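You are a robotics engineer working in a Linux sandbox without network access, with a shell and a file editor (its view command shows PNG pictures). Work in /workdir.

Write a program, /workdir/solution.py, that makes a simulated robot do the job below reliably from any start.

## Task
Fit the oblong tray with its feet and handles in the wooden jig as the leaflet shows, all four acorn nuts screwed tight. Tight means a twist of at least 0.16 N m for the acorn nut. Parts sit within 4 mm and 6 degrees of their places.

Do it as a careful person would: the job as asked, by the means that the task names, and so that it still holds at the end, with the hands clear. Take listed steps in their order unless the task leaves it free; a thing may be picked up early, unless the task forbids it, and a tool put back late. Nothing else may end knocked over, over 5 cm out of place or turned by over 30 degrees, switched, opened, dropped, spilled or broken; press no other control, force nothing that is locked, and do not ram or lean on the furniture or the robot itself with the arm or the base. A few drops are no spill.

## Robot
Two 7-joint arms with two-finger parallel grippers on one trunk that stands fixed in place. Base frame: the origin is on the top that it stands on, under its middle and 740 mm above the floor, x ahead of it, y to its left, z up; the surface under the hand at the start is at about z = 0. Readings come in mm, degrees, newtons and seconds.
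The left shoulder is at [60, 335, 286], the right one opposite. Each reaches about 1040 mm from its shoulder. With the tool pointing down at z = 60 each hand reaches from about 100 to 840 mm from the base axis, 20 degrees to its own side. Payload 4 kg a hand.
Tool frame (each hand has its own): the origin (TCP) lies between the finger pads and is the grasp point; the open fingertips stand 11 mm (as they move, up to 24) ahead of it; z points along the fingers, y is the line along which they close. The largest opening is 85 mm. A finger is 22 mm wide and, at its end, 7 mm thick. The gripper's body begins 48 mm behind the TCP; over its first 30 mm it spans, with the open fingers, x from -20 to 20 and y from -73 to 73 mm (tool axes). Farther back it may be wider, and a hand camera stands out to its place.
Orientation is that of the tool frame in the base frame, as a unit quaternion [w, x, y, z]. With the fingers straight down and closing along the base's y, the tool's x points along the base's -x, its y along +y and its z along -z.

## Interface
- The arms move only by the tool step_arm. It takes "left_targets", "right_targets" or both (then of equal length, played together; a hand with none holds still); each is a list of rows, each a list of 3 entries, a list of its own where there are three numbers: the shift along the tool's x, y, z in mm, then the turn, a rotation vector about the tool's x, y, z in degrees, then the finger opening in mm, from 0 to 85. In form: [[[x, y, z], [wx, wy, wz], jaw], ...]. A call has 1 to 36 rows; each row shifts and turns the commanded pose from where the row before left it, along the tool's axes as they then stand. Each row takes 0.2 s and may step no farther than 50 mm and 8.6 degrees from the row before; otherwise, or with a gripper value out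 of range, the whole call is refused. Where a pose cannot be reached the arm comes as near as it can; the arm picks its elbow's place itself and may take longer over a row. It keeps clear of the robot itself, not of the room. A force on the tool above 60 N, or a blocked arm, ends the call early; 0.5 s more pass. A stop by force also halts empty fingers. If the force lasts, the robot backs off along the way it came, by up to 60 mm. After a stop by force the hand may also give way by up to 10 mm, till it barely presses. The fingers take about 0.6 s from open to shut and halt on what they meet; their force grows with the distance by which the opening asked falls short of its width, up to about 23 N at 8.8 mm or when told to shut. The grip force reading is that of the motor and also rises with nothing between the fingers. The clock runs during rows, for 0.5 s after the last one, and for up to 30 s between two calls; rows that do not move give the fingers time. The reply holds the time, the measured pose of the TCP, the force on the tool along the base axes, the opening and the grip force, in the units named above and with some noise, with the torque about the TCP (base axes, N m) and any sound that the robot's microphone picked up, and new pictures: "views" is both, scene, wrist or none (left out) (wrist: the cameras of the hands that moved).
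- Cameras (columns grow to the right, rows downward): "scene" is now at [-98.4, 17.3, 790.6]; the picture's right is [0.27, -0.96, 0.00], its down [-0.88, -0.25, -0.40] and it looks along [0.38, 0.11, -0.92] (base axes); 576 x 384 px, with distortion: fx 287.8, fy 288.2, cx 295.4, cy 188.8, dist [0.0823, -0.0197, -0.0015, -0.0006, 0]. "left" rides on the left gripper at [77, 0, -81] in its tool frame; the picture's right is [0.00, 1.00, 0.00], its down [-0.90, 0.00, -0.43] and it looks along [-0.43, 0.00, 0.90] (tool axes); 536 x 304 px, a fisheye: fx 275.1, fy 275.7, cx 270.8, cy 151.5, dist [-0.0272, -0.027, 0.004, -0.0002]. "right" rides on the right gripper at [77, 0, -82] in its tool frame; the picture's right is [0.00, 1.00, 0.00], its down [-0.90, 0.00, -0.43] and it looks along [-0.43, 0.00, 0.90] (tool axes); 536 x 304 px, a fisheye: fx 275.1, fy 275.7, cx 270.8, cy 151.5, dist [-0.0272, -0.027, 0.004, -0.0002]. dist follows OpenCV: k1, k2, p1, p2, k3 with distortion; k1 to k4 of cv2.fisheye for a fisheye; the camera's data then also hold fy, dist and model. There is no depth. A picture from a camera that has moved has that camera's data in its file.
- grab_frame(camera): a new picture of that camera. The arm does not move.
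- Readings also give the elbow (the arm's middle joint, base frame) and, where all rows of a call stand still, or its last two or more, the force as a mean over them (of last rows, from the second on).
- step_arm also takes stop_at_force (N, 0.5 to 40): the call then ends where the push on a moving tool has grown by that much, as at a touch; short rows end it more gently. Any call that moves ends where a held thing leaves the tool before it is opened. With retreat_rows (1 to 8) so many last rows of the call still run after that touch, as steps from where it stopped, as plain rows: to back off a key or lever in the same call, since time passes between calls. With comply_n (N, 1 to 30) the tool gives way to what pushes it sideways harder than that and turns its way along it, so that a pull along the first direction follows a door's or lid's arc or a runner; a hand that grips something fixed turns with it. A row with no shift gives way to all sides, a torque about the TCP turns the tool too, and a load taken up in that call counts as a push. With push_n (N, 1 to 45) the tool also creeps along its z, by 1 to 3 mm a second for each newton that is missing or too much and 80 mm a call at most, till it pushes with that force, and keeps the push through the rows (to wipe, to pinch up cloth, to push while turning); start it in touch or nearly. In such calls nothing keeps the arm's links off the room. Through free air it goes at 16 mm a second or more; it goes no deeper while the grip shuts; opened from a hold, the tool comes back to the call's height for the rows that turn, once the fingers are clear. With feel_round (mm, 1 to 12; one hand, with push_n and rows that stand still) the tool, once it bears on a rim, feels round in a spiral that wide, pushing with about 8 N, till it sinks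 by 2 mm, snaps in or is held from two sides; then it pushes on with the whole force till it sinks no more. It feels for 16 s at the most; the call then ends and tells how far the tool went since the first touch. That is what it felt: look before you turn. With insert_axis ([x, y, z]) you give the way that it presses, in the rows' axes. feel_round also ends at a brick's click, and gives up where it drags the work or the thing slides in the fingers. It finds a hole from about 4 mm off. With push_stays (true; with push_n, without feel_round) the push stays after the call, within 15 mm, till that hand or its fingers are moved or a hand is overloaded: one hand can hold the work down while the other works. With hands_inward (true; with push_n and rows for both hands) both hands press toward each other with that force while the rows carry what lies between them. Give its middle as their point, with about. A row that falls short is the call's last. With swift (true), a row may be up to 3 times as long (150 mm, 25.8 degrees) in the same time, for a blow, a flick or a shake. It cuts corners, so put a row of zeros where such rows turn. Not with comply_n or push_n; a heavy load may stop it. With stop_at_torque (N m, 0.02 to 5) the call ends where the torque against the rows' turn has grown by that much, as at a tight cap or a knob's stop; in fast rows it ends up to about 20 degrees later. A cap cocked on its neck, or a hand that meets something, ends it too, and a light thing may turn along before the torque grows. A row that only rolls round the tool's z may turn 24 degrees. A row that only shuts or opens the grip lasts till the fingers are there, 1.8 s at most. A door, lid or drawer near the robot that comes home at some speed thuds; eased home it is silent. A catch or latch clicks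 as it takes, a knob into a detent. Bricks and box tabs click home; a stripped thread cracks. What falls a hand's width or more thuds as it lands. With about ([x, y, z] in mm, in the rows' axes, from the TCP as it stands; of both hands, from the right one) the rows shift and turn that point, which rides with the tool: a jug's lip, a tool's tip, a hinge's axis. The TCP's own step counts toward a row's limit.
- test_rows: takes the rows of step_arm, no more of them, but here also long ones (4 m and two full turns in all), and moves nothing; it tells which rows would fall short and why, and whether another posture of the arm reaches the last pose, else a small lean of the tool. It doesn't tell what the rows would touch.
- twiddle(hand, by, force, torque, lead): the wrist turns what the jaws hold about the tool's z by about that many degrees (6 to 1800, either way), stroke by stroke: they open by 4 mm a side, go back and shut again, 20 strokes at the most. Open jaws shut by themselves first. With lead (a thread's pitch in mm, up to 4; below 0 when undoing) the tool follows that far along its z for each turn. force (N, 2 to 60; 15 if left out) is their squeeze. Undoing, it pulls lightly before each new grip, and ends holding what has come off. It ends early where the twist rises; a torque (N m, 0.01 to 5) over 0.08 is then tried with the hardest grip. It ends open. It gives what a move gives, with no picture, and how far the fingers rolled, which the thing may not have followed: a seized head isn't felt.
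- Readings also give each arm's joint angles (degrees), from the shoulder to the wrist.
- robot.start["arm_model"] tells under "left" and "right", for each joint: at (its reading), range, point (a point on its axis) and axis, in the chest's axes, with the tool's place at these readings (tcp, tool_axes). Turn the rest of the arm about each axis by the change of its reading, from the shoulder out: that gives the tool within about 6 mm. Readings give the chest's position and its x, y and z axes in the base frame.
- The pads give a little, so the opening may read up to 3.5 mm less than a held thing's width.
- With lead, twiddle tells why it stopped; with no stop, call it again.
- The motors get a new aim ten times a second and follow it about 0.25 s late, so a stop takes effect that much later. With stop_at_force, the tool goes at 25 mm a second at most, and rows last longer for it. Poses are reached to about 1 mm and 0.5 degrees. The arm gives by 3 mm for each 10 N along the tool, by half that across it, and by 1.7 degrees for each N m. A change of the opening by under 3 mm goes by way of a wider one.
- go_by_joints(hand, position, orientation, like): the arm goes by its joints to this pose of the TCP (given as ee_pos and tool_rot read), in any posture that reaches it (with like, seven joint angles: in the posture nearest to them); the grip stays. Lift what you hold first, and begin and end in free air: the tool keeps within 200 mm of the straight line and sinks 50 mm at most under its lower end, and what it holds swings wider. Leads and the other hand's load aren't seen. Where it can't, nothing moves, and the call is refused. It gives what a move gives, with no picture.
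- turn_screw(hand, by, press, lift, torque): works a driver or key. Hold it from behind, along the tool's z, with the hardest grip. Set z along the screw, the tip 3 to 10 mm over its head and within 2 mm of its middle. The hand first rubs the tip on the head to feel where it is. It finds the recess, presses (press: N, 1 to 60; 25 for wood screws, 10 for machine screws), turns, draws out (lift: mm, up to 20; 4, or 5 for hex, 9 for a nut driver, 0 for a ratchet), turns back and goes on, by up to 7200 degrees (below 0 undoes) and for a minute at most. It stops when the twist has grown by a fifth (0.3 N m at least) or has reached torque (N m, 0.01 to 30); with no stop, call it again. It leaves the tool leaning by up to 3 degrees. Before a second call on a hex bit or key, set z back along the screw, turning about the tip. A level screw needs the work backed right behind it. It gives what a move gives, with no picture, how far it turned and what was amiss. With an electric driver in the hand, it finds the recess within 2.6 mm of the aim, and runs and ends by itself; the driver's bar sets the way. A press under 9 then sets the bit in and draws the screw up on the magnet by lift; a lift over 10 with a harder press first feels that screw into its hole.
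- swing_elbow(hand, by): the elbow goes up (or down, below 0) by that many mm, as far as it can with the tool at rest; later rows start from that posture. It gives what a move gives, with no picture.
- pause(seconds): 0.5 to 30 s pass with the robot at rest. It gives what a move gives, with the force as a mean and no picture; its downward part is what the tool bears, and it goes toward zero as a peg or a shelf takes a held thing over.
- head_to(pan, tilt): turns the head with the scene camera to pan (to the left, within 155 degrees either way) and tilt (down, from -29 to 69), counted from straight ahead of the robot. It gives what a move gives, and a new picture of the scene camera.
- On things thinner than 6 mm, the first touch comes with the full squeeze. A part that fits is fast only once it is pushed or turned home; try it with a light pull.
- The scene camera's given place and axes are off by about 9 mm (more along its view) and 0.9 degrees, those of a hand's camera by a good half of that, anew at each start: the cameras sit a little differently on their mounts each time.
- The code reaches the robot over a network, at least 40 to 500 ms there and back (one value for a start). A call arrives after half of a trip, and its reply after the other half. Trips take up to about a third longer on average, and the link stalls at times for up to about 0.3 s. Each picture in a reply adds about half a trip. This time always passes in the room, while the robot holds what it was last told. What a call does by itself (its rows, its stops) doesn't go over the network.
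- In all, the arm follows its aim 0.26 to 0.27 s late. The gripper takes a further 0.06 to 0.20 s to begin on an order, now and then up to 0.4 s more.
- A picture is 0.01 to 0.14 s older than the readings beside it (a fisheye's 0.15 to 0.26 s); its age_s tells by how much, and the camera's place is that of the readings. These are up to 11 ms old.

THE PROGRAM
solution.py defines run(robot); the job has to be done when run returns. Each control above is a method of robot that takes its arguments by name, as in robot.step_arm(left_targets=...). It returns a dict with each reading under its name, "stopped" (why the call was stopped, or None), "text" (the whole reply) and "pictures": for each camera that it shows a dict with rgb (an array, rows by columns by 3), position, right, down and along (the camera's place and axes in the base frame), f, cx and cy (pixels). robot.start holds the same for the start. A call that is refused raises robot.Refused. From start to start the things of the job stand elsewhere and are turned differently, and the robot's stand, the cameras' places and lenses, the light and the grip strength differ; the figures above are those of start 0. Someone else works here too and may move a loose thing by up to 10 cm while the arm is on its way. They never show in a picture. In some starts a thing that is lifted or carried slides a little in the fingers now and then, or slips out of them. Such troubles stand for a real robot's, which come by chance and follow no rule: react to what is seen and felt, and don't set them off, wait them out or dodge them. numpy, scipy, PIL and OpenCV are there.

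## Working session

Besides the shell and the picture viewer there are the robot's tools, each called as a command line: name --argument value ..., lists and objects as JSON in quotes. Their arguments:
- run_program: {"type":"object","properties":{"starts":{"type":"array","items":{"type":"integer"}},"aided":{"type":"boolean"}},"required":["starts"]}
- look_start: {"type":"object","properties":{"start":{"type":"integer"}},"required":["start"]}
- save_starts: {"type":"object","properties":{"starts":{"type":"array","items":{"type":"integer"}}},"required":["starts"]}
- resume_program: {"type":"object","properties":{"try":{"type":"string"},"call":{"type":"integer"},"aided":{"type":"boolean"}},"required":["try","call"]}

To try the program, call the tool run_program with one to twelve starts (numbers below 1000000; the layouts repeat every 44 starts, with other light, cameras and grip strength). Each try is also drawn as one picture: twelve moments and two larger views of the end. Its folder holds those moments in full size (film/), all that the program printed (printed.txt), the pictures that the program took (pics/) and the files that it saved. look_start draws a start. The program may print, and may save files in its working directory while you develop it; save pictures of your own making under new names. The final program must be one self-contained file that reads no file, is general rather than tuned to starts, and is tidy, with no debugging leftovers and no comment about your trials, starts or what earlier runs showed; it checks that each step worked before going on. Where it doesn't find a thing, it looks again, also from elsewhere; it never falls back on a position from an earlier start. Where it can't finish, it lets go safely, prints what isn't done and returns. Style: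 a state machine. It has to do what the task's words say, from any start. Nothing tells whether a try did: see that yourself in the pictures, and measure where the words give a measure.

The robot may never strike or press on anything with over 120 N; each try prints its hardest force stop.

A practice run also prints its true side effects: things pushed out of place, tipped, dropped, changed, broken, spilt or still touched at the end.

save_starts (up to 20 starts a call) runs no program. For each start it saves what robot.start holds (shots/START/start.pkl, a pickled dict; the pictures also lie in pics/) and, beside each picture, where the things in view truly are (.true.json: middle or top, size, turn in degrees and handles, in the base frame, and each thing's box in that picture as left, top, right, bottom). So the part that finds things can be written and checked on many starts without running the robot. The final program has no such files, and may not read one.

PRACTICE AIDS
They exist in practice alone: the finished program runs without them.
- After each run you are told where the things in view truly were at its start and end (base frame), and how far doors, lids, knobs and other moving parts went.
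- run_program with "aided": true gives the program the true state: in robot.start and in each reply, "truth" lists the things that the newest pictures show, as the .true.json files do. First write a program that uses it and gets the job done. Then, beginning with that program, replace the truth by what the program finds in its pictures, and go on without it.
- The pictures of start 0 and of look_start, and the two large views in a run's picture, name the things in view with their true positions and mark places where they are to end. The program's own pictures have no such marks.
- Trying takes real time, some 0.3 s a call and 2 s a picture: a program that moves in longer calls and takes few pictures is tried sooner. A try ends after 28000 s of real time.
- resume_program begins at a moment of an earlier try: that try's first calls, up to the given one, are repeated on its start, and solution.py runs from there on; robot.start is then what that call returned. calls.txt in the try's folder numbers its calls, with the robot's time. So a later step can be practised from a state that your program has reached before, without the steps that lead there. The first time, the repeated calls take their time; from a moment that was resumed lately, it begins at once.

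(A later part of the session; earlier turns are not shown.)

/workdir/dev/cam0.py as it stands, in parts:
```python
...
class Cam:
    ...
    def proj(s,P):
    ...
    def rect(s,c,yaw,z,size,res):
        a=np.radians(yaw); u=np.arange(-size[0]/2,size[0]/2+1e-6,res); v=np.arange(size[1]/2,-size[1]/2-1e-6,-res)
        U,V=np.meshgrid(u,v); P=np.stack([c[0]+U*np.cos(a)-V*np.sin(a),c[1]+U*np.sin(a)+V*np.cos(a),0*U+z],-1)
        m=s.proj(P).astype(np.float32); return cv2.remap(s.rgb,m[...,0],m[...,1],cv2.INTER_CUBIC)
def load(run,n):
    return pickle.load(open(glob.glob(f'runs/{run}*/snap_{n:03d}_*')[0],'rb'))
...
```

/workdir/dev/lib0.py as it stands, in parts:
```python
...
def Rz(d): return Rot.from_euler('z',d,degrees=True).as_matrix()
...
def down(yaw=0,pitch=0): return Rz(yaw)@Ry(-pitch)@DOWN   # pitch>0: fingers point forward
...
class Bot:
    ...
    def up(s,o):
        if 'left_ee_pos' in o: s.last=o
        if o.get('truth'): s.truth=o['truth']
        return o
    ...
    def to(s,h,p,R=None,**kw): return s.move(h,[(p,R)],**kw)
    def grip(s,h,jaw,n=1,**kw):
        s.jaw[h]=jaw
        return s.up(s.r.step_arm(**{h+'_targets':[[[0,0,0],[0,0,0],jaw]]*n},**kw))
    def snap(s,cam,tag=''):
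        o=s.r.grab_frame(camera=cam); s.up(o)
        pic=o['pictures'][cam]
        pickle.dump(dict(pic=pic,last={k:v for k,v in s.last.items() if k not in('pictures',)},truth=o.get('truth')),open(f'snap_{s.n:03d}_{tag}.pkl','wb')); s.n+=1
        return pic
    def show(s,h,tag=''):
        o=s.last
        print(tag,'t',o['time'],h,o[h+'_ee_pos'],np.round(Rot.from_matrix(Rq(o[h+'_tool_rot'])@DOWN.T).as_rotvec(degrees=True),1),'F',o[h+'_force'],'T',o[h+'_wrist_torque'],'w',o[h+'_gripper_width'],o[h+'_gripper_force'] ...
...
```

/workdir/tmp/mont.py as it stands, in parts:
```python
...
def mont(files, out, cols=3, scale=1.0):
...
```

View /workdir/tmp/m.png

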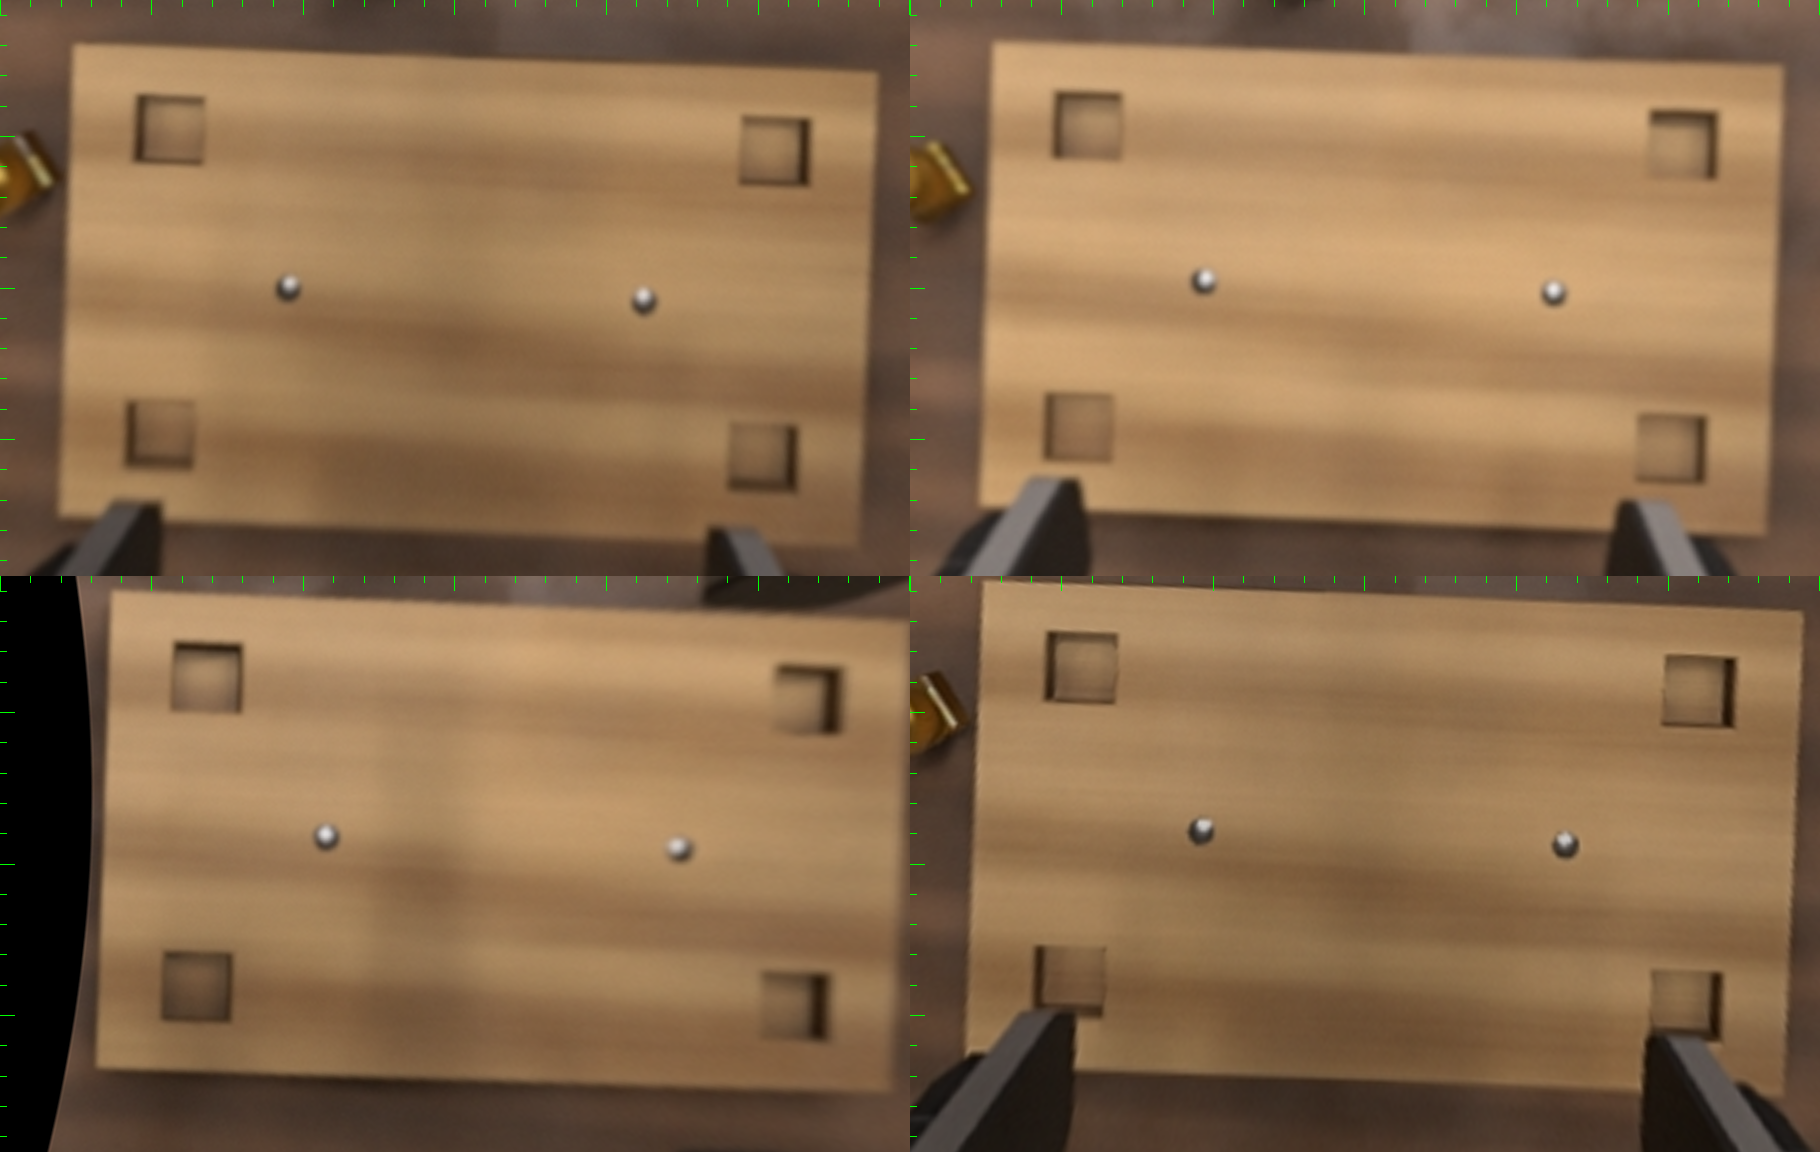

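```bash
cd /workdir; cat > tmp/ba.py <<'E'
import sys; sys.path[:0]=['dev','tmp']
from cam0 import *; from mont import mont
from scipy.optimize import least_squares
from scipy.ndimage import map_coordinates
np.set_printoptions(precision=2,suppress=True,linewidth=150)
def square(cx,cy,hx,hy,z,n,inset):
    P=[];N=[]
    for (ax,sg) in((0,1),(0,-1),(1,1),(1,-1)):
        h=(hx,hy); t=np.linspace(-h[1-ax]+inset,h[1-ax]-inset,n)
        p=np.zeros((n,3)); p[:,ax]=sg*h[ax]; p[:,1-ax]=t; p+=[cx,cy,z]; nn=np.zeros((n,3)); nn[:,ax]=sg
        P.append(p);N.append(nn)
    return np.vstack(P),np.vstack(N)
def model(q):
    x,y,a,z,L,W,pa,pb,s=q
    P,N=square(0,0,L/2,W/2,z,24,5); pol=[-np.ones(len(P))];Ps=[P];Ns=[N]
    for i in(1,-1):
        for j in(1,-1):
            p,n=square(i*pa,j*pb,s/2,s/2,z,4,4);Ps.append(p);Ns.append(n);pol.append(np.ones(len(p)))
    R=Rot.from_euler('z',a,degrees=True).as_matrix()
    return np.vstack(Ps)@R.T+[x,y,0],np.vstack(Ns)@R.T,np.concatenate(pol)
def fmask():
    m=np.ones((304,536),np.uint8)
    for poly in ([(160,195),(185,195),(192,245),(180,304),(25,304),(55,255),(105,250),(135,208)],[(352,195),(395,195),(410,212),(435,250),(490,255),(510,304),(365,304),(345,245)]):
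        cv2.fillPoly(m,[np.array(poly)],0)
    return m
M=fmask()
def search(cam,g,P,N,pol,rng):
    uv=cam.proj(P); T=np.cross(N,[0,0,1]); t=cam.proj(P+T)-uv; t/=np.linalg.norm(t,axis=1)[:,None]
    n=np.stack([t[:,1],-t[:,0]],1); n*=np.sign(np.sum(n*(cam.proj(P+N)-uv),1))[:,None]
    s=np.arange(-rng-1,rng+1.01,0.25)
    pts=uv[:,None,None]+n[:,None,None]*s[None,:,None,None]+t[:,None,None]*np.array([-1,0,1])[None,None,:,None]
    v=map_coordinates(g,[pts[...,1],pts[...,0]],order=3,mode='nearest',prefilter=False).mean(2)
    d=(v[:,4:]-v[:,:-4])*pol[:,None]; ss=s[2:-2]
    k=np.clip(d.argmax(1),1,len(ss)-2); i=np.arange(len(k)); a,b,c=d[i,k-1],d[i,k],d[i,k+1]
    off=ss[k]+0.25*np.clip(0.5*(a-c)/(a-2*b+c-1e-9),-1,1)
    ok=(b>3)&(b>=a)&(b>=c)&(uv[:,0]>5)&(uv[:,0]<530)&(uv[:,1]>4)&(uv[:,1]<300)
    ok&=M[np.clip(uv[:,1].astype(int),0,303),np.clip(uv[:,0].astype(int),0,535)]>0
    ok&=np.hypot(uv[:,0]-270,uv[:,1]-151)<270
    return uv+n*off[:,None],n,ok,b
def run(ids,nc,q0):
    pics=[load('004',n)['pic'] for n in ids]; gs=[p['rgb'].astype(np.float32).mean(2) for p in pics]
    x=np.concatenate([q0,np.zeros(nc)])
    for it,rng in enumerate((14,10,5,3,2,1.5,1.5)):
        P,N,pol=model(x[:9]); obs=[search(Cam(p,x[9:]),g,P,N,pol,rng) for p,g in zip(pics,gs)]
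        if it<2:
            obs=[(t,n,ok&(pol<0),b) for t,n,ok,b in obs]
        def res(x,split=False):
            P=model(x[:9])[0]; r=[np.sum((Cam(p,x[9:]).proj(P)-t)*n,1)[ok] for p,(t,n,ok,b) in zip(pics,obs)]
            return r if split else np.concatenate(r+[(x[4:9]-q0[4:9])*(10 if it<2 else 0.001)])
        x=least_squares(res,x,loss='cauchy',f_scale=max(0.3,rng/6)).x
    print(x[:9],x[9:]); print('med',np.array([np.median(np.abs(r)) for r in res(x,True)]))
    # per-view jig pose
    for p,(t,n,ok,b) in zip(pics,obs):
        c=Cam(p,x[9:]); f=lambda d:np.sum((c.proj(model(x[:9]+np.r_[d,np.zeros(5)])[0])-t)*n,1)[ok]
        print(least_squares(f,np.zeros(4),loss='cauchy',f_scale=.3).x,end=' ')
    print()
    return x
if __name__=='__main__':
    q0=np.array([388,47,90,16,268,158,101,51,23.])
    for ids in(range(0,12),range(19,31)):
        for nc in(6,9): run(ids,nc,q0)
E
python3 tmp/ba.py
```

```text
[379.14  50.    89.32  17.8  270.19 160.23 101.66  51.84  23.84] [  3.8  -10.44 -11.47  -0.32  -0.57   0.56]
med [0.2  0.21 0.13 0.25 0.16 0.21 0.23 0.5  0.16 0.19 0.19 0.24]
[-0.14  0.29  0.01  0.23] [ 0.07 -0.24  0.03  0.17] [ 0.06  0.15 -0.02 -0.08] [-0.3  -0.3   0.02 -0.34] [ 0.05  0.04 -0.01  0.05] [ 0.35 -0.01  0.05  0.1 ] [-0.05  0.25 -0.07  0.32] [-0.53  0.72  0.15 -0.25] [-0.01 -0.22 -0.03 -0.21] [-0.07 -0.16  0.12 -0.48] [ 0.05  0.19 -0.07 -0.08] [ 0.34 -0.17  0.08 -0.18] 
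[379.13  50.02  89.3   17.92 270.71 160.5  101.85  51.93  23.88] [  3.61 -10.37 -11.15  -0.15  -0.85   0.58  -0.31  -1.46  -0.71]
med [0.2  0.2  0.14 0.26 0.15 0.21 0.24 0.52 0.15 0.18 0.19 0.24]
[-0.13  0.33  0.01  0.21] [ 0.08 -0.21  0.02  0.15] [ 0.05  0.1  -0.02 -0.09] [-0.29 -0.32  0.02 -0.3 ] [ 0.04  0.01 -0.02  0.05] [ 0.36 -0.    0.04  0.13] [-0.05  0.27 -0.08  0.33] [-0.52  0.74  0.14 -0.19] [ 0.01 -0.2  -0.02 -0.23] [-0.08 -0.13  0.11 -0.41] [ 0.05  0.23 -0.06 -0.1 ] [ 0.31 -0.17  0.08 -0.12] 
[379.37  49.47  91.06  16.52 265.62 157.51  99.96  51.05  23.47] [-3.02 -0.2   4.   -0.22  0.54 -1.37]
med [0.42 0.36 0.28 0.32 0.19 0.4  0.18 0.24 0.17 0.16 0.22 0.21]
[ 0.43 -0.38 -0.05  0.02] [-0.51  0.28 -0.02 -0.14] [-0.43  0.19  0.02  0.12] [ 0.05 -0.59 -0.11  0.03] [ 0.17  0.05  0.2  -0.12] [ 0.6  -0.24 -0.   -0.48] [ 0.13  0.25  0.02 -0.24] [-0.26  0.32  0.03  0.22] [ 0.12  0.03 -0.11 -0.12] [-0.16 -0.06  0.08  0.09] [ 0.21 -0.25 -0.04  0.14] [-0.03  0.12  0.    0.47] 
[379.41  49.45  91.06  16.28 264.09 156.66  99.44  50.78  23.34] [-3.27 -0.69  4.4   0.1   0.24 -1.38  0.42 -1.59 -1.93]
med [0.42 0.33 0.3  0.33 0.17 0.36 0.23 0.27 0.19 0.16 0.22 0.21]
[ 0.42 -0.37 -0.04 -0.01] [-0.47  0.25 -0.02 -0.17] [-0.43  0.18  0.02  0.1 ] [ 0.04 -0.57 -0.12  0.01] [ 0.17  0.06  0.18 -0.12] [ 0.58 -0.23 -0.02 -0.48] [ 0.15  0.26  0.01 -0.25] [-0.29  0.35  0.03  0.24] [ 0.15 -0.02 -0.1  -0.08] [-0.17 -0.05  0.08  0.1 ] [ 0.22 -0.23 -0.04  0.15] [-0.04  0.12  0.    0.48] 
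```

```bash
cd /workdir; cat > dev/e3.py <<'E'
def run(robot):
    b=Bot(robot)
    J=np.array([380,50,15.])
    b.to('right',[400,-330,280],down(0))
    for h,sg in(('left',1),('right',-1)):
        b.to(h,[400,45,250],down(0))
        for yaw in (0,90,180):
            for dx,dy,z in((0,0,130),(30,110,150),(30,-110,150),(-30,0,240),(70,0,240)):
                R=down(sg*yaw); p=J+Rz(sg*yaw)@np.array([dx,dy,z-15])
                if (dx,dy)==(0,0) and yaw: b.to(h,p+[0,0,60],down(sg*(yaw-45)))
                o=b.to(h,p,R); b.show(h); b.snap(h,'jig'+h)
                if dx==70: b.up(robot.pause(seconds=1)); b.show(h); b.snap(h,'jig'+h)
        b.to(h,[400,45,250],down(sg*90))
        b.to(h,[400,sg*330,280],down(0))
E
cat dev/lib0.py dev/e3.py > solution.py
```

```text
(no output)
```

run_program --starts '[0]' --aided true

```text
start 0: the program ran to its end; ended at 100 s after 83 calls; force stops 0; side effects: none; picture: runs/005_start0/film.png
truly, at the start (base frame, mm): tray foot middle [242.0, 104.0, 24.0], turned -92.0 degrees; tray foot middle [261.0, 17.0, 24.0], turned 95.0 degrees; tray foot middle [348.0, -113.0, 24.0], turned -56.0 degrees; tray foot middle [526.0, -305.0, 24.0], turned 172.0 degrees; oblong tray middle [326.0, 377.0, 12.0], turned 25.0 degrees; tray handle middle [105.0, -205.0, 25.0], turned -114.0 degrees; tray handle middle [208.0, -333.0, 25.0], turned 89.0 degrees; acorn nut middle [520.0, -188.0, 15.0], turned -7.0 degrees; acorn nut middle [257.0, -146.0, 15.0], turned 94.0 degrees; acorn nut middle [532.0, -20.0, 15.0], turned -94.0 degrees; acorn nut middle [516.0, -109.0, 15.0], turned -133.0 degrees; leaflet middle [717.0, 136.0, 133.0], turned -88.0 degrees
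truly, at the end (base frame, mm): tray foot middle [242.0, 104.0, 24.0], turned -92.0 degrees; tray foot middle [261.0, 17.0, 24.0], turned 95.0 degrees; tray foot middle [348.0, -113.0, 24.0], turned -56.0 degrees; tray foot middle [526.0, -305.0, 24.0], turned 172.0 degrees; oblong tray middle [326.0, 377.0, 12.0], turned 25.0 degrees; tray handle middle [105.0, -205.0, 25.0], turned -114.0 degrees; tray handle middle [208.0, -333.0, 25.0], turned 89.0 degrees; acorn nut middle [520.0, -188.0, 15.0], turned -7.0 degrees; acorn nut middle [257.0, -146.0, 15.0], turned 94.0 degrees; acorn nut middle [532.0, -20.0, 15.0], turned -94.0 degrees; acorn nut middle [516.0, -109.0, 15.0], turned -133.0 degrees; leaflet middle [717.0, 136.0, 133.0], turned -88.0 degrees
0] w 85.2 0.1 None
 t 38.5 left [350.6, 161.8, 149.7] [  -0.2   -0.5 -179.7] F [-0.1, -0.3, 0.0] T [-0.01, -0.02, 0.02] w 85.2 0.1 None
 t 40.3 left [408.1, 47.8, 239.2] [  -0.     0.9 -180. ] F [0.3, 0.2, 1.0] T [0.01, -0.02, -0.02] w 85.2 0.0 None
 t 41.8 left [310.4, 50.1, 240.1] [   0.4    0.2 -179.9] F [-1.2, -0.5, 0.1] T [0.01, -0.06, -0.03] w 85.2 0.1 None
 t 43.8 left [311.1, 49.8, 239.9] [   0.2    0.2 -179.9] F [-0.4, -0.6, -0.3] T [0.0, -0.02, -0.01] w 85.2 0.1 None
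 t 55.5 right [379.9, 50.4, 130.1] [-0.1  0.   0. ] F [-0.6, -0.1, -0.7] T [-0.03, -0.01, 0.02] w 85.2 0.1 None
 t 57.1 right [411.6, 160.2, 151.0] [0.  0.3 0. ] F [-0.7, 0.9, -0.5] T [0.0, -0.01, -0.01] w 85.2 0.1 None
 t 59.2 right [407.4, -59.8, 149.0] [ 0.5 -0.3  0. ] F [-0.1, -0.3, 0.7] T [-0.01, 0.04, -0.02] w 85.2 0.1 None
 t 61.0 right [350.0, 50.0, 241.5] [-0.3  0.  -0.1] F [-0.1, -0.2, 0.2] T [0.03, 0.0, -0.04] w 85.2 0.0 None
 t 62.7 right [452.1, 49.7, 240.3] [-0.1  0.1  0. ] F [0.7, 0.9, 0.8] T [0.04, -0.01, -0.01] w 85.2 0.0 None
 t 64.6 right [451.7, 49.7, 240.5] [-0.1  0.   0. ] F [0.7, 0.3, 0.2] T [-0.01, -0.02, 0.0] w 85.2 0.0 None
 t 68.7 right [381.2, 49.0, 130.7] [ -0.   -0.1 -90. ] F [-0.8, -0.8, 0.2] T [-0.02, 0.0, -0.01] w 85.2 0.0 None
 t 70.2 right [490.7, 18.7, 149.7] [ -0.1   0.6 -89.8] F [0.6, 0.5, -0.3] T [-0.01, -0.01, -0.01] w 85.2 0.0 None
 t 72.6 right [269.0, 21.9, 149.5] [ -0.   -0.3 -90. ] F [-0.2, 0.1, 0.1] T [-0.02, 0.02, -0.01] w 85.2 0.0 None
 t 74.3 right [380.3, 79.6, 240.5] [ -0.3  -0.1 -90. ] F [0.2, 0.7, -1.0] T [0.0, -0.02, -0.02] w 85.2 0.0 None
 t 75.8 right [378.6, -19.7, 238.9] [  0.5  -0.  -90. ] F [0.2, -0.6, -0.1] T [0.02, 0.02, -0.03] w 85.2 0.1 None
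 t 77.8 right [378.8, -19.2, 238.6] [  0.3  -0.1 -90. ] F [0.4, -0.6, -0.6] T [-0.04, 0.0, -0.02] w 85.2 0.0 None
 t 81.8 right [379.2, 51.7, 129.5] [ -0.2  -0.5 179.8] F [-0.4, -0.3, -0.3] T [0.01, -0.02, 0.02] w 85.2 0.1 None
 t 84.1 right [350.3, -59.9, 148.7] [  -0.    -0.2 -179.5] F [0.8, -0.7, -0.1] T [-0.01, 0.01, -0.01] w 85.2 0.1 None
 t 87.0 right [351.0, 160.1, 148.9] [  0.    0.  179.9] F [0.2, -0.2, 0.2] T [0.01, -0.02, 0.01] w 85.2 0.0 None
 t 89.5 right [410.3, 50.4, 239.4] [ -0.2  -0.2 179.9] F [0.4, -0.1, 0.4] T [0.02, 0.04, -0.01] w 85.2 0.0 None
 t 91.1 right [309.4, 50.2, 242.1] [ -0.5  -0.4 179.9] F [0.7, -0.1, 0.3] T [0.02, 0.0, 0.0] w 85.2 0.0 None
 t 93.0 right [309.6, 50.3, 242.0] [ -0.2  -0.2 179.9] F [-0.3, 0.4, 0.3] T [-0.01, -0.03, -0.02] w 85.2 0.2 None
```

```bash
cd /workdir; sed -i 's/pics=\[load(.004.,n)\[.pic.\] for n in ids\]/pics=[load(*n)["pic"] for n in ids]/; s/    x=np.concatenate(\[q0,np.zeros(nc)\])/    x=np.concatenate([q0,c0,np.zeros(nc-6)])/; s/def run(ids,nc,q0)/def run(ids,nc,q0,c0)/' tmp/ba.py; cat > tmp/ba2.py <<'E'
import sys; sys.path[:0]=['dev','tmp']
from ba import *
q0=np.array([379,50,90,17,268,158,101,51,23.])
for ids,c0 in(([('005',n) for n in range(18)],[3.8,-10,-11,0,0,0]),([('005',n) for n in range(18,36)],[-3,0,4,0,.5,-1])):
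    for nc in(6,9): run(ids,nc,q0,np.array(c0))
E
python3 tmp/ba2.py
```

```text
[379.17  49.99  89.9   16.92 270.57 160.33 101.82  51.89  23.82] [  3.43 -11.91 -11.05  -0.51  -0.49   0.04]
med [0.26 0.39 0.32 0.37 0.1  0.1  0.24 0.18 0.14 0.21 0.28 0.13 0.24 0.27 0.18 0.21 0.35 0.1 ]
[-0.25  0.26  0.04  0.14] [-0.1  -0.9   0.09  0.22] [ 0.33 -0.24 -0.01 -0.85] [0.14 0.77 0.01 0.28] [-0.14 -0.05  0.05  0.01] [-0.16 -0.02  0.05 -0.04] [ 0.09  0.09 -0.14  0.23] [ 0.13  0.13  0.01 -0.07] [ 0.02 -0.04 -0.03  0.11] [ 0.27 -0.1  -0.03 -0.21] [-0.08  0.82  0.01 -0.09] [ 0.02  0.16 -0.04  0.06] [-0.12 -0.24  0.11  0.54] [-0.26 -0.16 -0.02 -1.04] [ 0.02 -0.05  0.01 -0.19] [ 0.23  0.13 -0.02 -0.26] [-0.81 -0.39 -0.15 -0.02] [ 0.13  0.11 -0.   -0.06] 
[379.17  49.99  89.9   19.2  270.6  160.3  101.82  51.89  23.83] [  3.48 -11.14 -12.34  -0.42  -0.47   0.04  -0.24   0.15  -0.63]
med [0.24 0.41 0.28 0.35 0.1  0.09 0.22 0.22 0.15 0.18 0.27 0.13 0.24 0.28 0.21 0.19 0.36 0.12]
[-0.24  0.26  0.04  0.04] [-0.12 -0.96  0.1   0.29] [ 0.34 -0.18 -0.01 -0.76] [0.09 0.77 0.01 0.41] [-0.17 -0.07  0.05  0.11] [-0.19 -0.03  0.05  0.07] [ 0.1   0.18 -0.15  0.13] [ 0.06 -0.03  0.02  0.12] [ 0.07 -0.21 -0.03  0.26] [ 0.28 -0.1  -0.03 -0.08] [-0.07  0.75  0.01  0.01] [ 0.03  0.1  -0.04  0.17] [-0.14 -0.23  0.11  0.44] [-0.24 -0.11 -0.02 -0.9 ] [ 0.01 -0.1  -0.   -0.17] [ 0.28  0.13 -0.02 -0.13] [-0.78 -0.37 -0.15  0.08] [ 0.17  0.13 -0.    0.04] 
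[379.04  50.17  89.91  24.92 270.33 160.05 101.89  51.92  23.93] [-0.59  3.22 -7.81 -0.23 -0.02 -0.28]
med [0.18 0.2  0.38 0.81 0.13 0.14 0.59 0.56 0.24 0.28 0.46 0.22 0.26 0.17 0.27 0.21 0.2  0.16]
[-0.06 -0.17  0.    0.25] [-0.1  -0.14  0.09 -0.38] [ 0.47 -0.19 -0.04 -1.09] [-1.19  1.13  0.07  0.22] [ 0.1  -0.05 -0.06 -0.06] [-0.2   0.04  0.   -0.12] [ 0.69 -0.16  0.1   0.63] [ 0.87 -0.29 -0.15 -0.28] [ 0.35 -0.02 -0.05 -0.21] [ 0.3  -0.29 -0.03  0.09] [-0.36 -0.61 -0.2  -0.11] [-0.21  0.36 -0.02  0.21] [0.05 0.12 0.09 0.36] [-0.1  -0.01 -0.02  0.08] [-0.23 -0.03 -0.04  0.34] [ 0.25  0.18 -0.01 -0.18] [-0.27  0.24  0.04 -0.48] [ 0.29 -0.02 -0.02 -0.37] 
[379.05  50.16  89.91  19.52 270.31 159.98 101.87  51.91  23.94] [-0.71  0.59 -1.71 -0.24 -0.07 -0.28 -0.38 -0.33 -0.23]
med [0.21 0.18 0.36 0.84 0.1  0.13 0.64 0.54 0.26 0.32 0.45 0.2  0.22 0.18 0.3  0.21 0.19 0.14]
[-0.03 -0.16  0.01  0.06] [-0.14 -0.17  0.07 -0.34] [ 0.37 -0.14  0.   -0.82] [-1.24  1.16  0.08  0.4 ] [ 0.08 -0.02 -0.06  0.05] [-0.22  0.08  0.   -0.02] [ 0.67 -0.34  0.11  0.4 ] [ 0.89 -0.2  -0.15 -0.18] [ 0.22  0.11 -0.04  0.06] [ 0.32 -0.31 -0.03  0.3 ] [-0.33 -0.57 -0.2  -0.01] [-0.19  0.39 -0.02  0.32] [-0.    0.12  0.1   0.17] [-0.08  0.03 -0.03  0.1 ] [-0.1  -0.06 -0.03  0.58] [ 0.29  0.14  0.   -0.  ] [-0.25  0.22  0.04 -0.36] [ 0.3  -0.05 -0.02 -0.25] 
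```

```bash
cd /workdir; cat > tmp/ba3.py <<'E'
import sys; sys.path[:0]=['dev','tmp']
from ba import *
q0=np.array([379,50,90,18,270,160,102,52,24.])
for ids,c0 in(([('005',n) for n in range(18)]+[('004',n) for n in range(12)],[3.8,-10,-11,0,0,0]),([('005',n) for n in range(18,36)]+[('004',n) for n in range(19,31)],[-.7,0,0,0,0,0])):
    run(ids,6,q0,np.array(c0))
E
python3 tmp/ba3.py | grep -v '\] \[.*\] \[' 
```

```text
[379.1   49.97  89.86  17.97 270.59 160.38 101.84  51.88  23.84] [  3.48 -11.03 -11.96  -0.43  -0.5    0.06]
med [0.25 0.36 0.41 0.39 0.1  0.1  0.21 0.23 0.12 0.27 0.28 0.11 0.28 0.25 0.18 0.27 0.34 0.14 0.24 0.23 0.19 0.25 0.16 0.24 0.2  0.57 0.23 0.2  0.2
 0.19]
[379.16  49.98  90.01  16.82 270.47 160.27 101.88  51.94  23.9 ] [-0.99 -0.43 -0.61 -0.28  0.09 -0.35]
med [0.19 0.3  0.37 1.03 0.13 0.25 0.56 0.46 0.24 0.32 0.5  0.31 0.31 0.3  0.28 0.18 0.29 0.15 0.8  0.31 0.23 0.51 0.18 0.85 0.11 0.12 0.25 0.19 0.37
 0.15]
```

```bash
cd /workdir; cat > tmp/r2.py <<'E'
import sys; sys.path[:0]=['dev','tmp']
from cam0 import *; from mont import mont
CL=np.array([3.48,-11.03,-11.96,-0.43,-0.5,0.06]); CR=np.array([-0.9,0.1,-1.7,-0.28,0.05,-0.3])
def side(cam,c,size,res,yaw=None):
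    d=np.array([c[0],c[1],0])-cam.p; d[2]=0; d/=np.linalg.norm(d); r=np.array([d[1],-d[0],0])
    if yaw is not None: r=np.array([np.cos(np.radians(yaw)),np.sin(np.radians(yaw)),0])
    u=np.arange(-size[0]/2,size[0]/2+1e-6,res); v=np.arange(size[1]/2,-size[1]/2-1e-6,-res)
    U,V=np.meshgrid(u,v); P=np.array(c)+U[...,None]*r+V[...,None]*np.array([0,0,1])
    m=cam.proj(P).astype(np.float32); return cv2.remap(cam.rgb,m[...,0],m[...,1],cv2.INTER_CUBIC)
def g2(im,res,step=10):
    im=(255*(im/255.)**0.7).astype(np.uint8); h,w=im.shape[:2]; o=im.copy()
    for i in np.arange(-30,31)*step:
        x=int(round((w-1)/2+i/res)); y=int(round((h-1)/2+i/res))
        cv2.line(o,(x,0),(x,h),(0,255,255)); cv2.line(o,(0,y),(w,y),(0,255,255))
    return cv2.addWeighted(im,.75,o,.25,0)[...,::-1]
if __name__=='__main__':
    ims=[g2(side(Cam(load('003',n)['pic'],CR),c,(60,60),0.1),0.1) for n,c in((13,(526,-305,30)),(16,(520,-188,30)),(16,(526,-305,30)))]
    ims+=[g2(Cam(load('003',n)['pic'],CR).rect(c[:2],0,c[2],(60,60),0.1),0.1) for n,c in((11,(526,-305,32)),(14,(520,-188,12)),(12,(526,-305,7)))]
    mont(ims,'tmp/m.png',3,1)
    ims=[g2(Cam(load('003',17)['pic'],CR).rect((208,-333),-1,2,(140,70),0.15),0.15),g2(side(Cam(load('003',17)['pic'],CR),(105,-205,30),(140,70),0.15,yaw=-24),0.15),g2(side(Cam(load('003',21)['pic'],CR),(208,-333,30),(140,70),0.15,yaw=-1),0.15),g2(side(Cam(load('003',13)['pic'],CR),(208,-333,30),(140,70),0.15,yaw=-1),0.15)]
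    mont(ims[:2],'tmp/m2.png',2,1)
E
python3 tmp/r2.py
```

```text
(no output)
```

View /workdir/tmp/m.png

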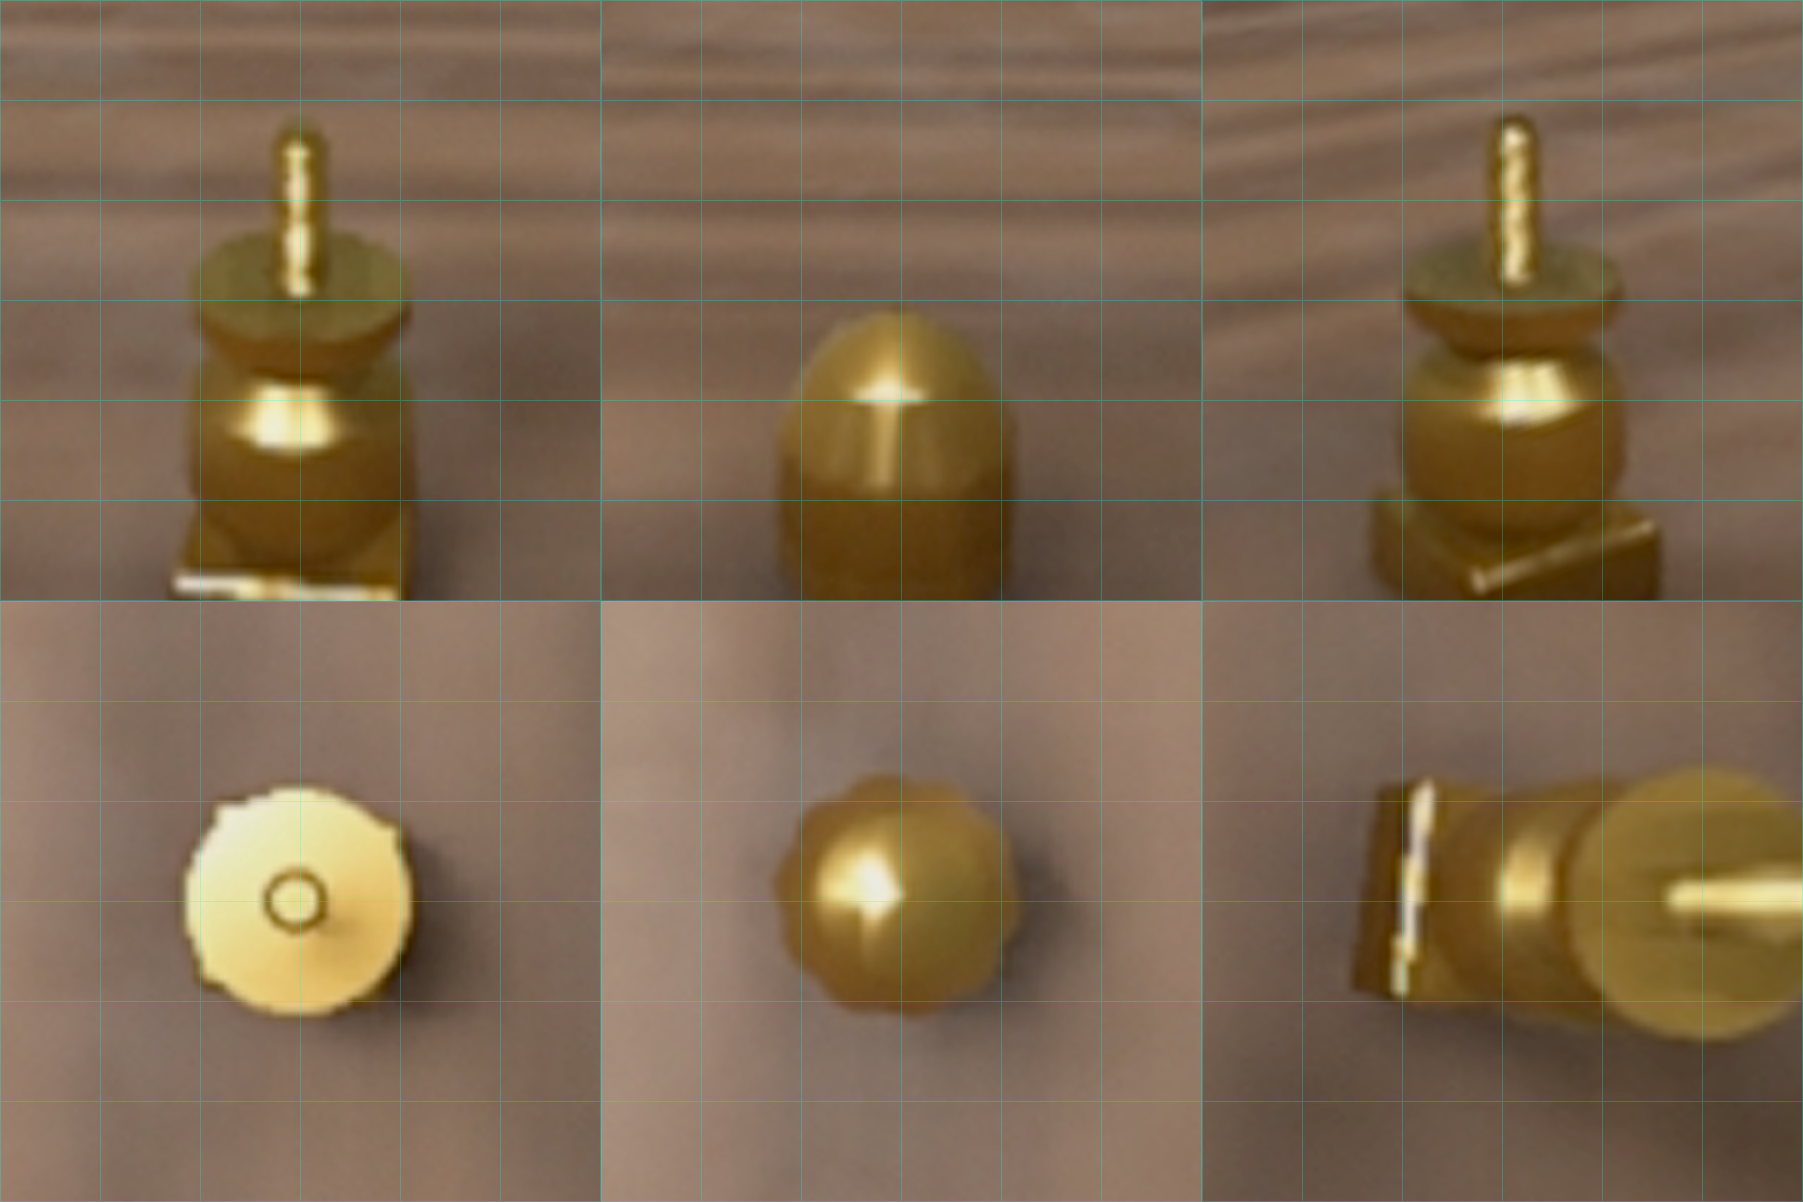

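View /workdir/tmp/m2.png

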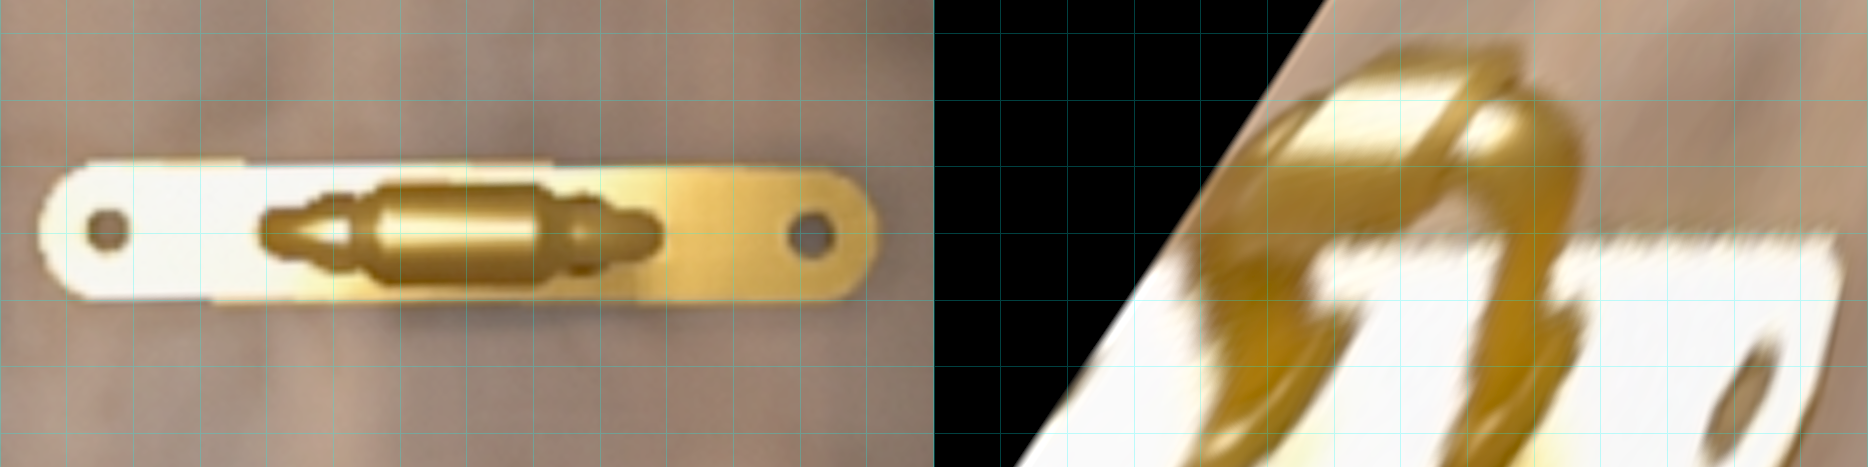

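```bash
cd /workdir; cat > tmp/r3.py <<'E'
from r2 import *
ims=[g2(Cam(load(r,n)['pic'],CL).rect((326,377),25,z,(330,230),0.35),0.35,step=50) for r,n,z in(('004',14,24),('004',14,2),('004',17,24),('004',12,2))]
mont(ims,'tmp/m.png',2,1)
E
python3 tmp/r3.py
```

```text
(no output)
```

View /workdir/tmp/m.png

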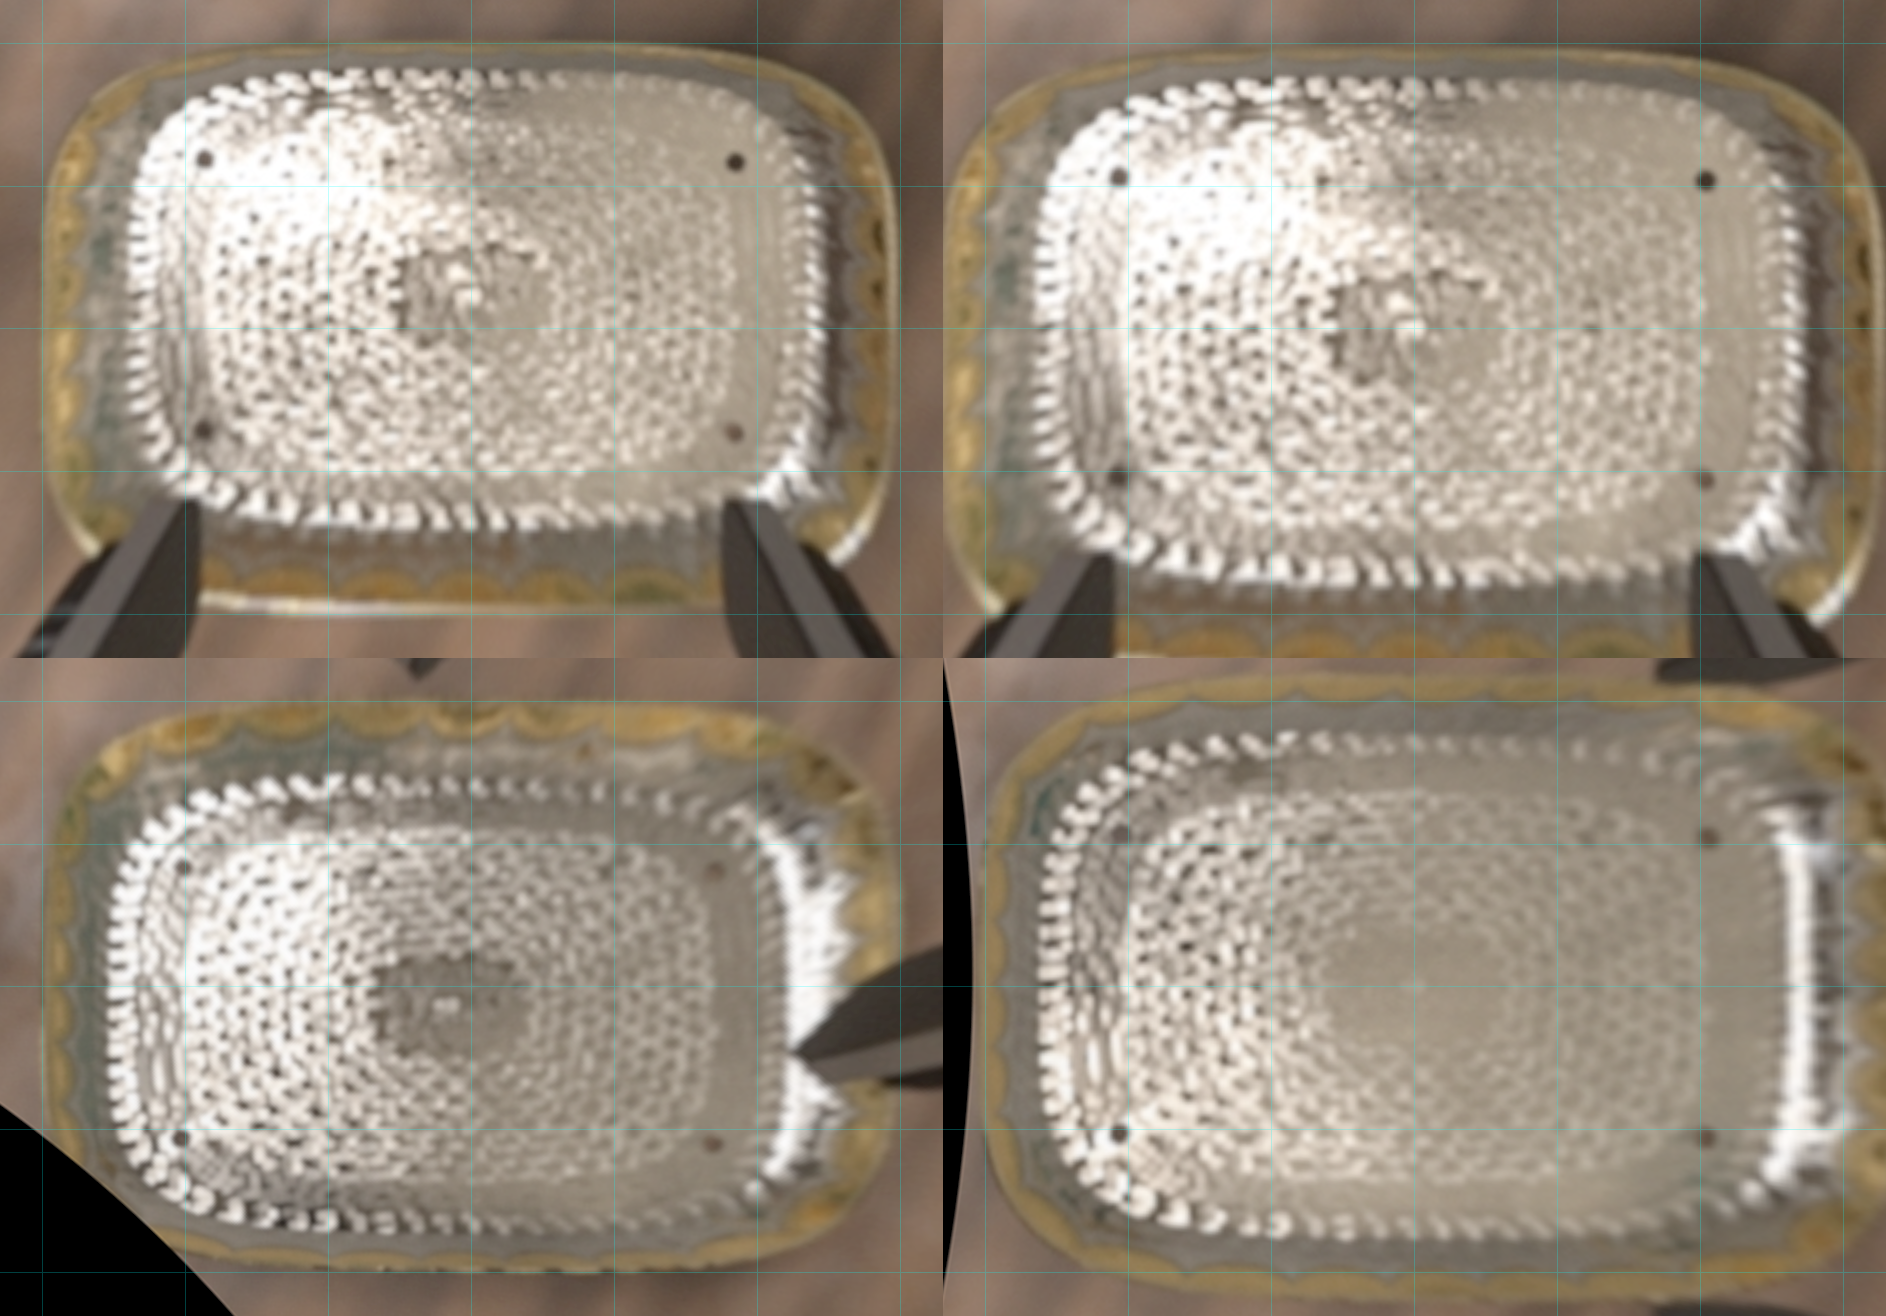

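```bash
cd /workdir; cat > dev/e4.py <<'E'
def run(robot):
    b=Bot(robot); h='right'
    b.to('left',[400,330,280],down(0))
    b.to(h,[430,-60,100],down(0)); b.show(h,'arr')
    for i in range(3): b.up(robot.pause(seconds=0.5)); b.show(h,'pause')
    for i in range(2): b.grip(h,85); b.show(h,'zero')
    for d in ([0.3,0,0],[0.3,0,0],[0.3,0,0],[0.3,0,0],[-0.3,0,0],[-0.3,0,0],[-0.3,0,0],[-0.3,0,0],[0,1,0],[0,1,0],[0,-1,0],[0,-1,0],[0,0,20],[0,0,-20],[0,0,20],[0,0,-20]):
        b.up(robot.step_arm(right_targets=[[d,[0,0,0],85]]+[[[0,0,0],[0,0,0],85]]*2)); b.show(h,str(d))
    # touch jig top and pocket floor
    for jaw,xy in((0,[379,20]),(23,[379,20]),(50,[379,20]),(85,[379,50]),(0,[431,-52]),(0,[450,-200])):
        b.to(h,xy+[60],down(0),jaw=jaw); b.grip(h,jaw,3)
        b.to(h,xy+[15],down(0),step=2,stop_at_force=3); b.show(h,f'touch {jaw} {xy}')
        b.up(robot.pause(seconds=0.5)); b.show(h,'pause')
        b.to(h,xy+[60],down(0))
    print(b.last['text'])
E
cat dev/lib0.py dev/e4.py > solution.py
```

```text
(no output)
```

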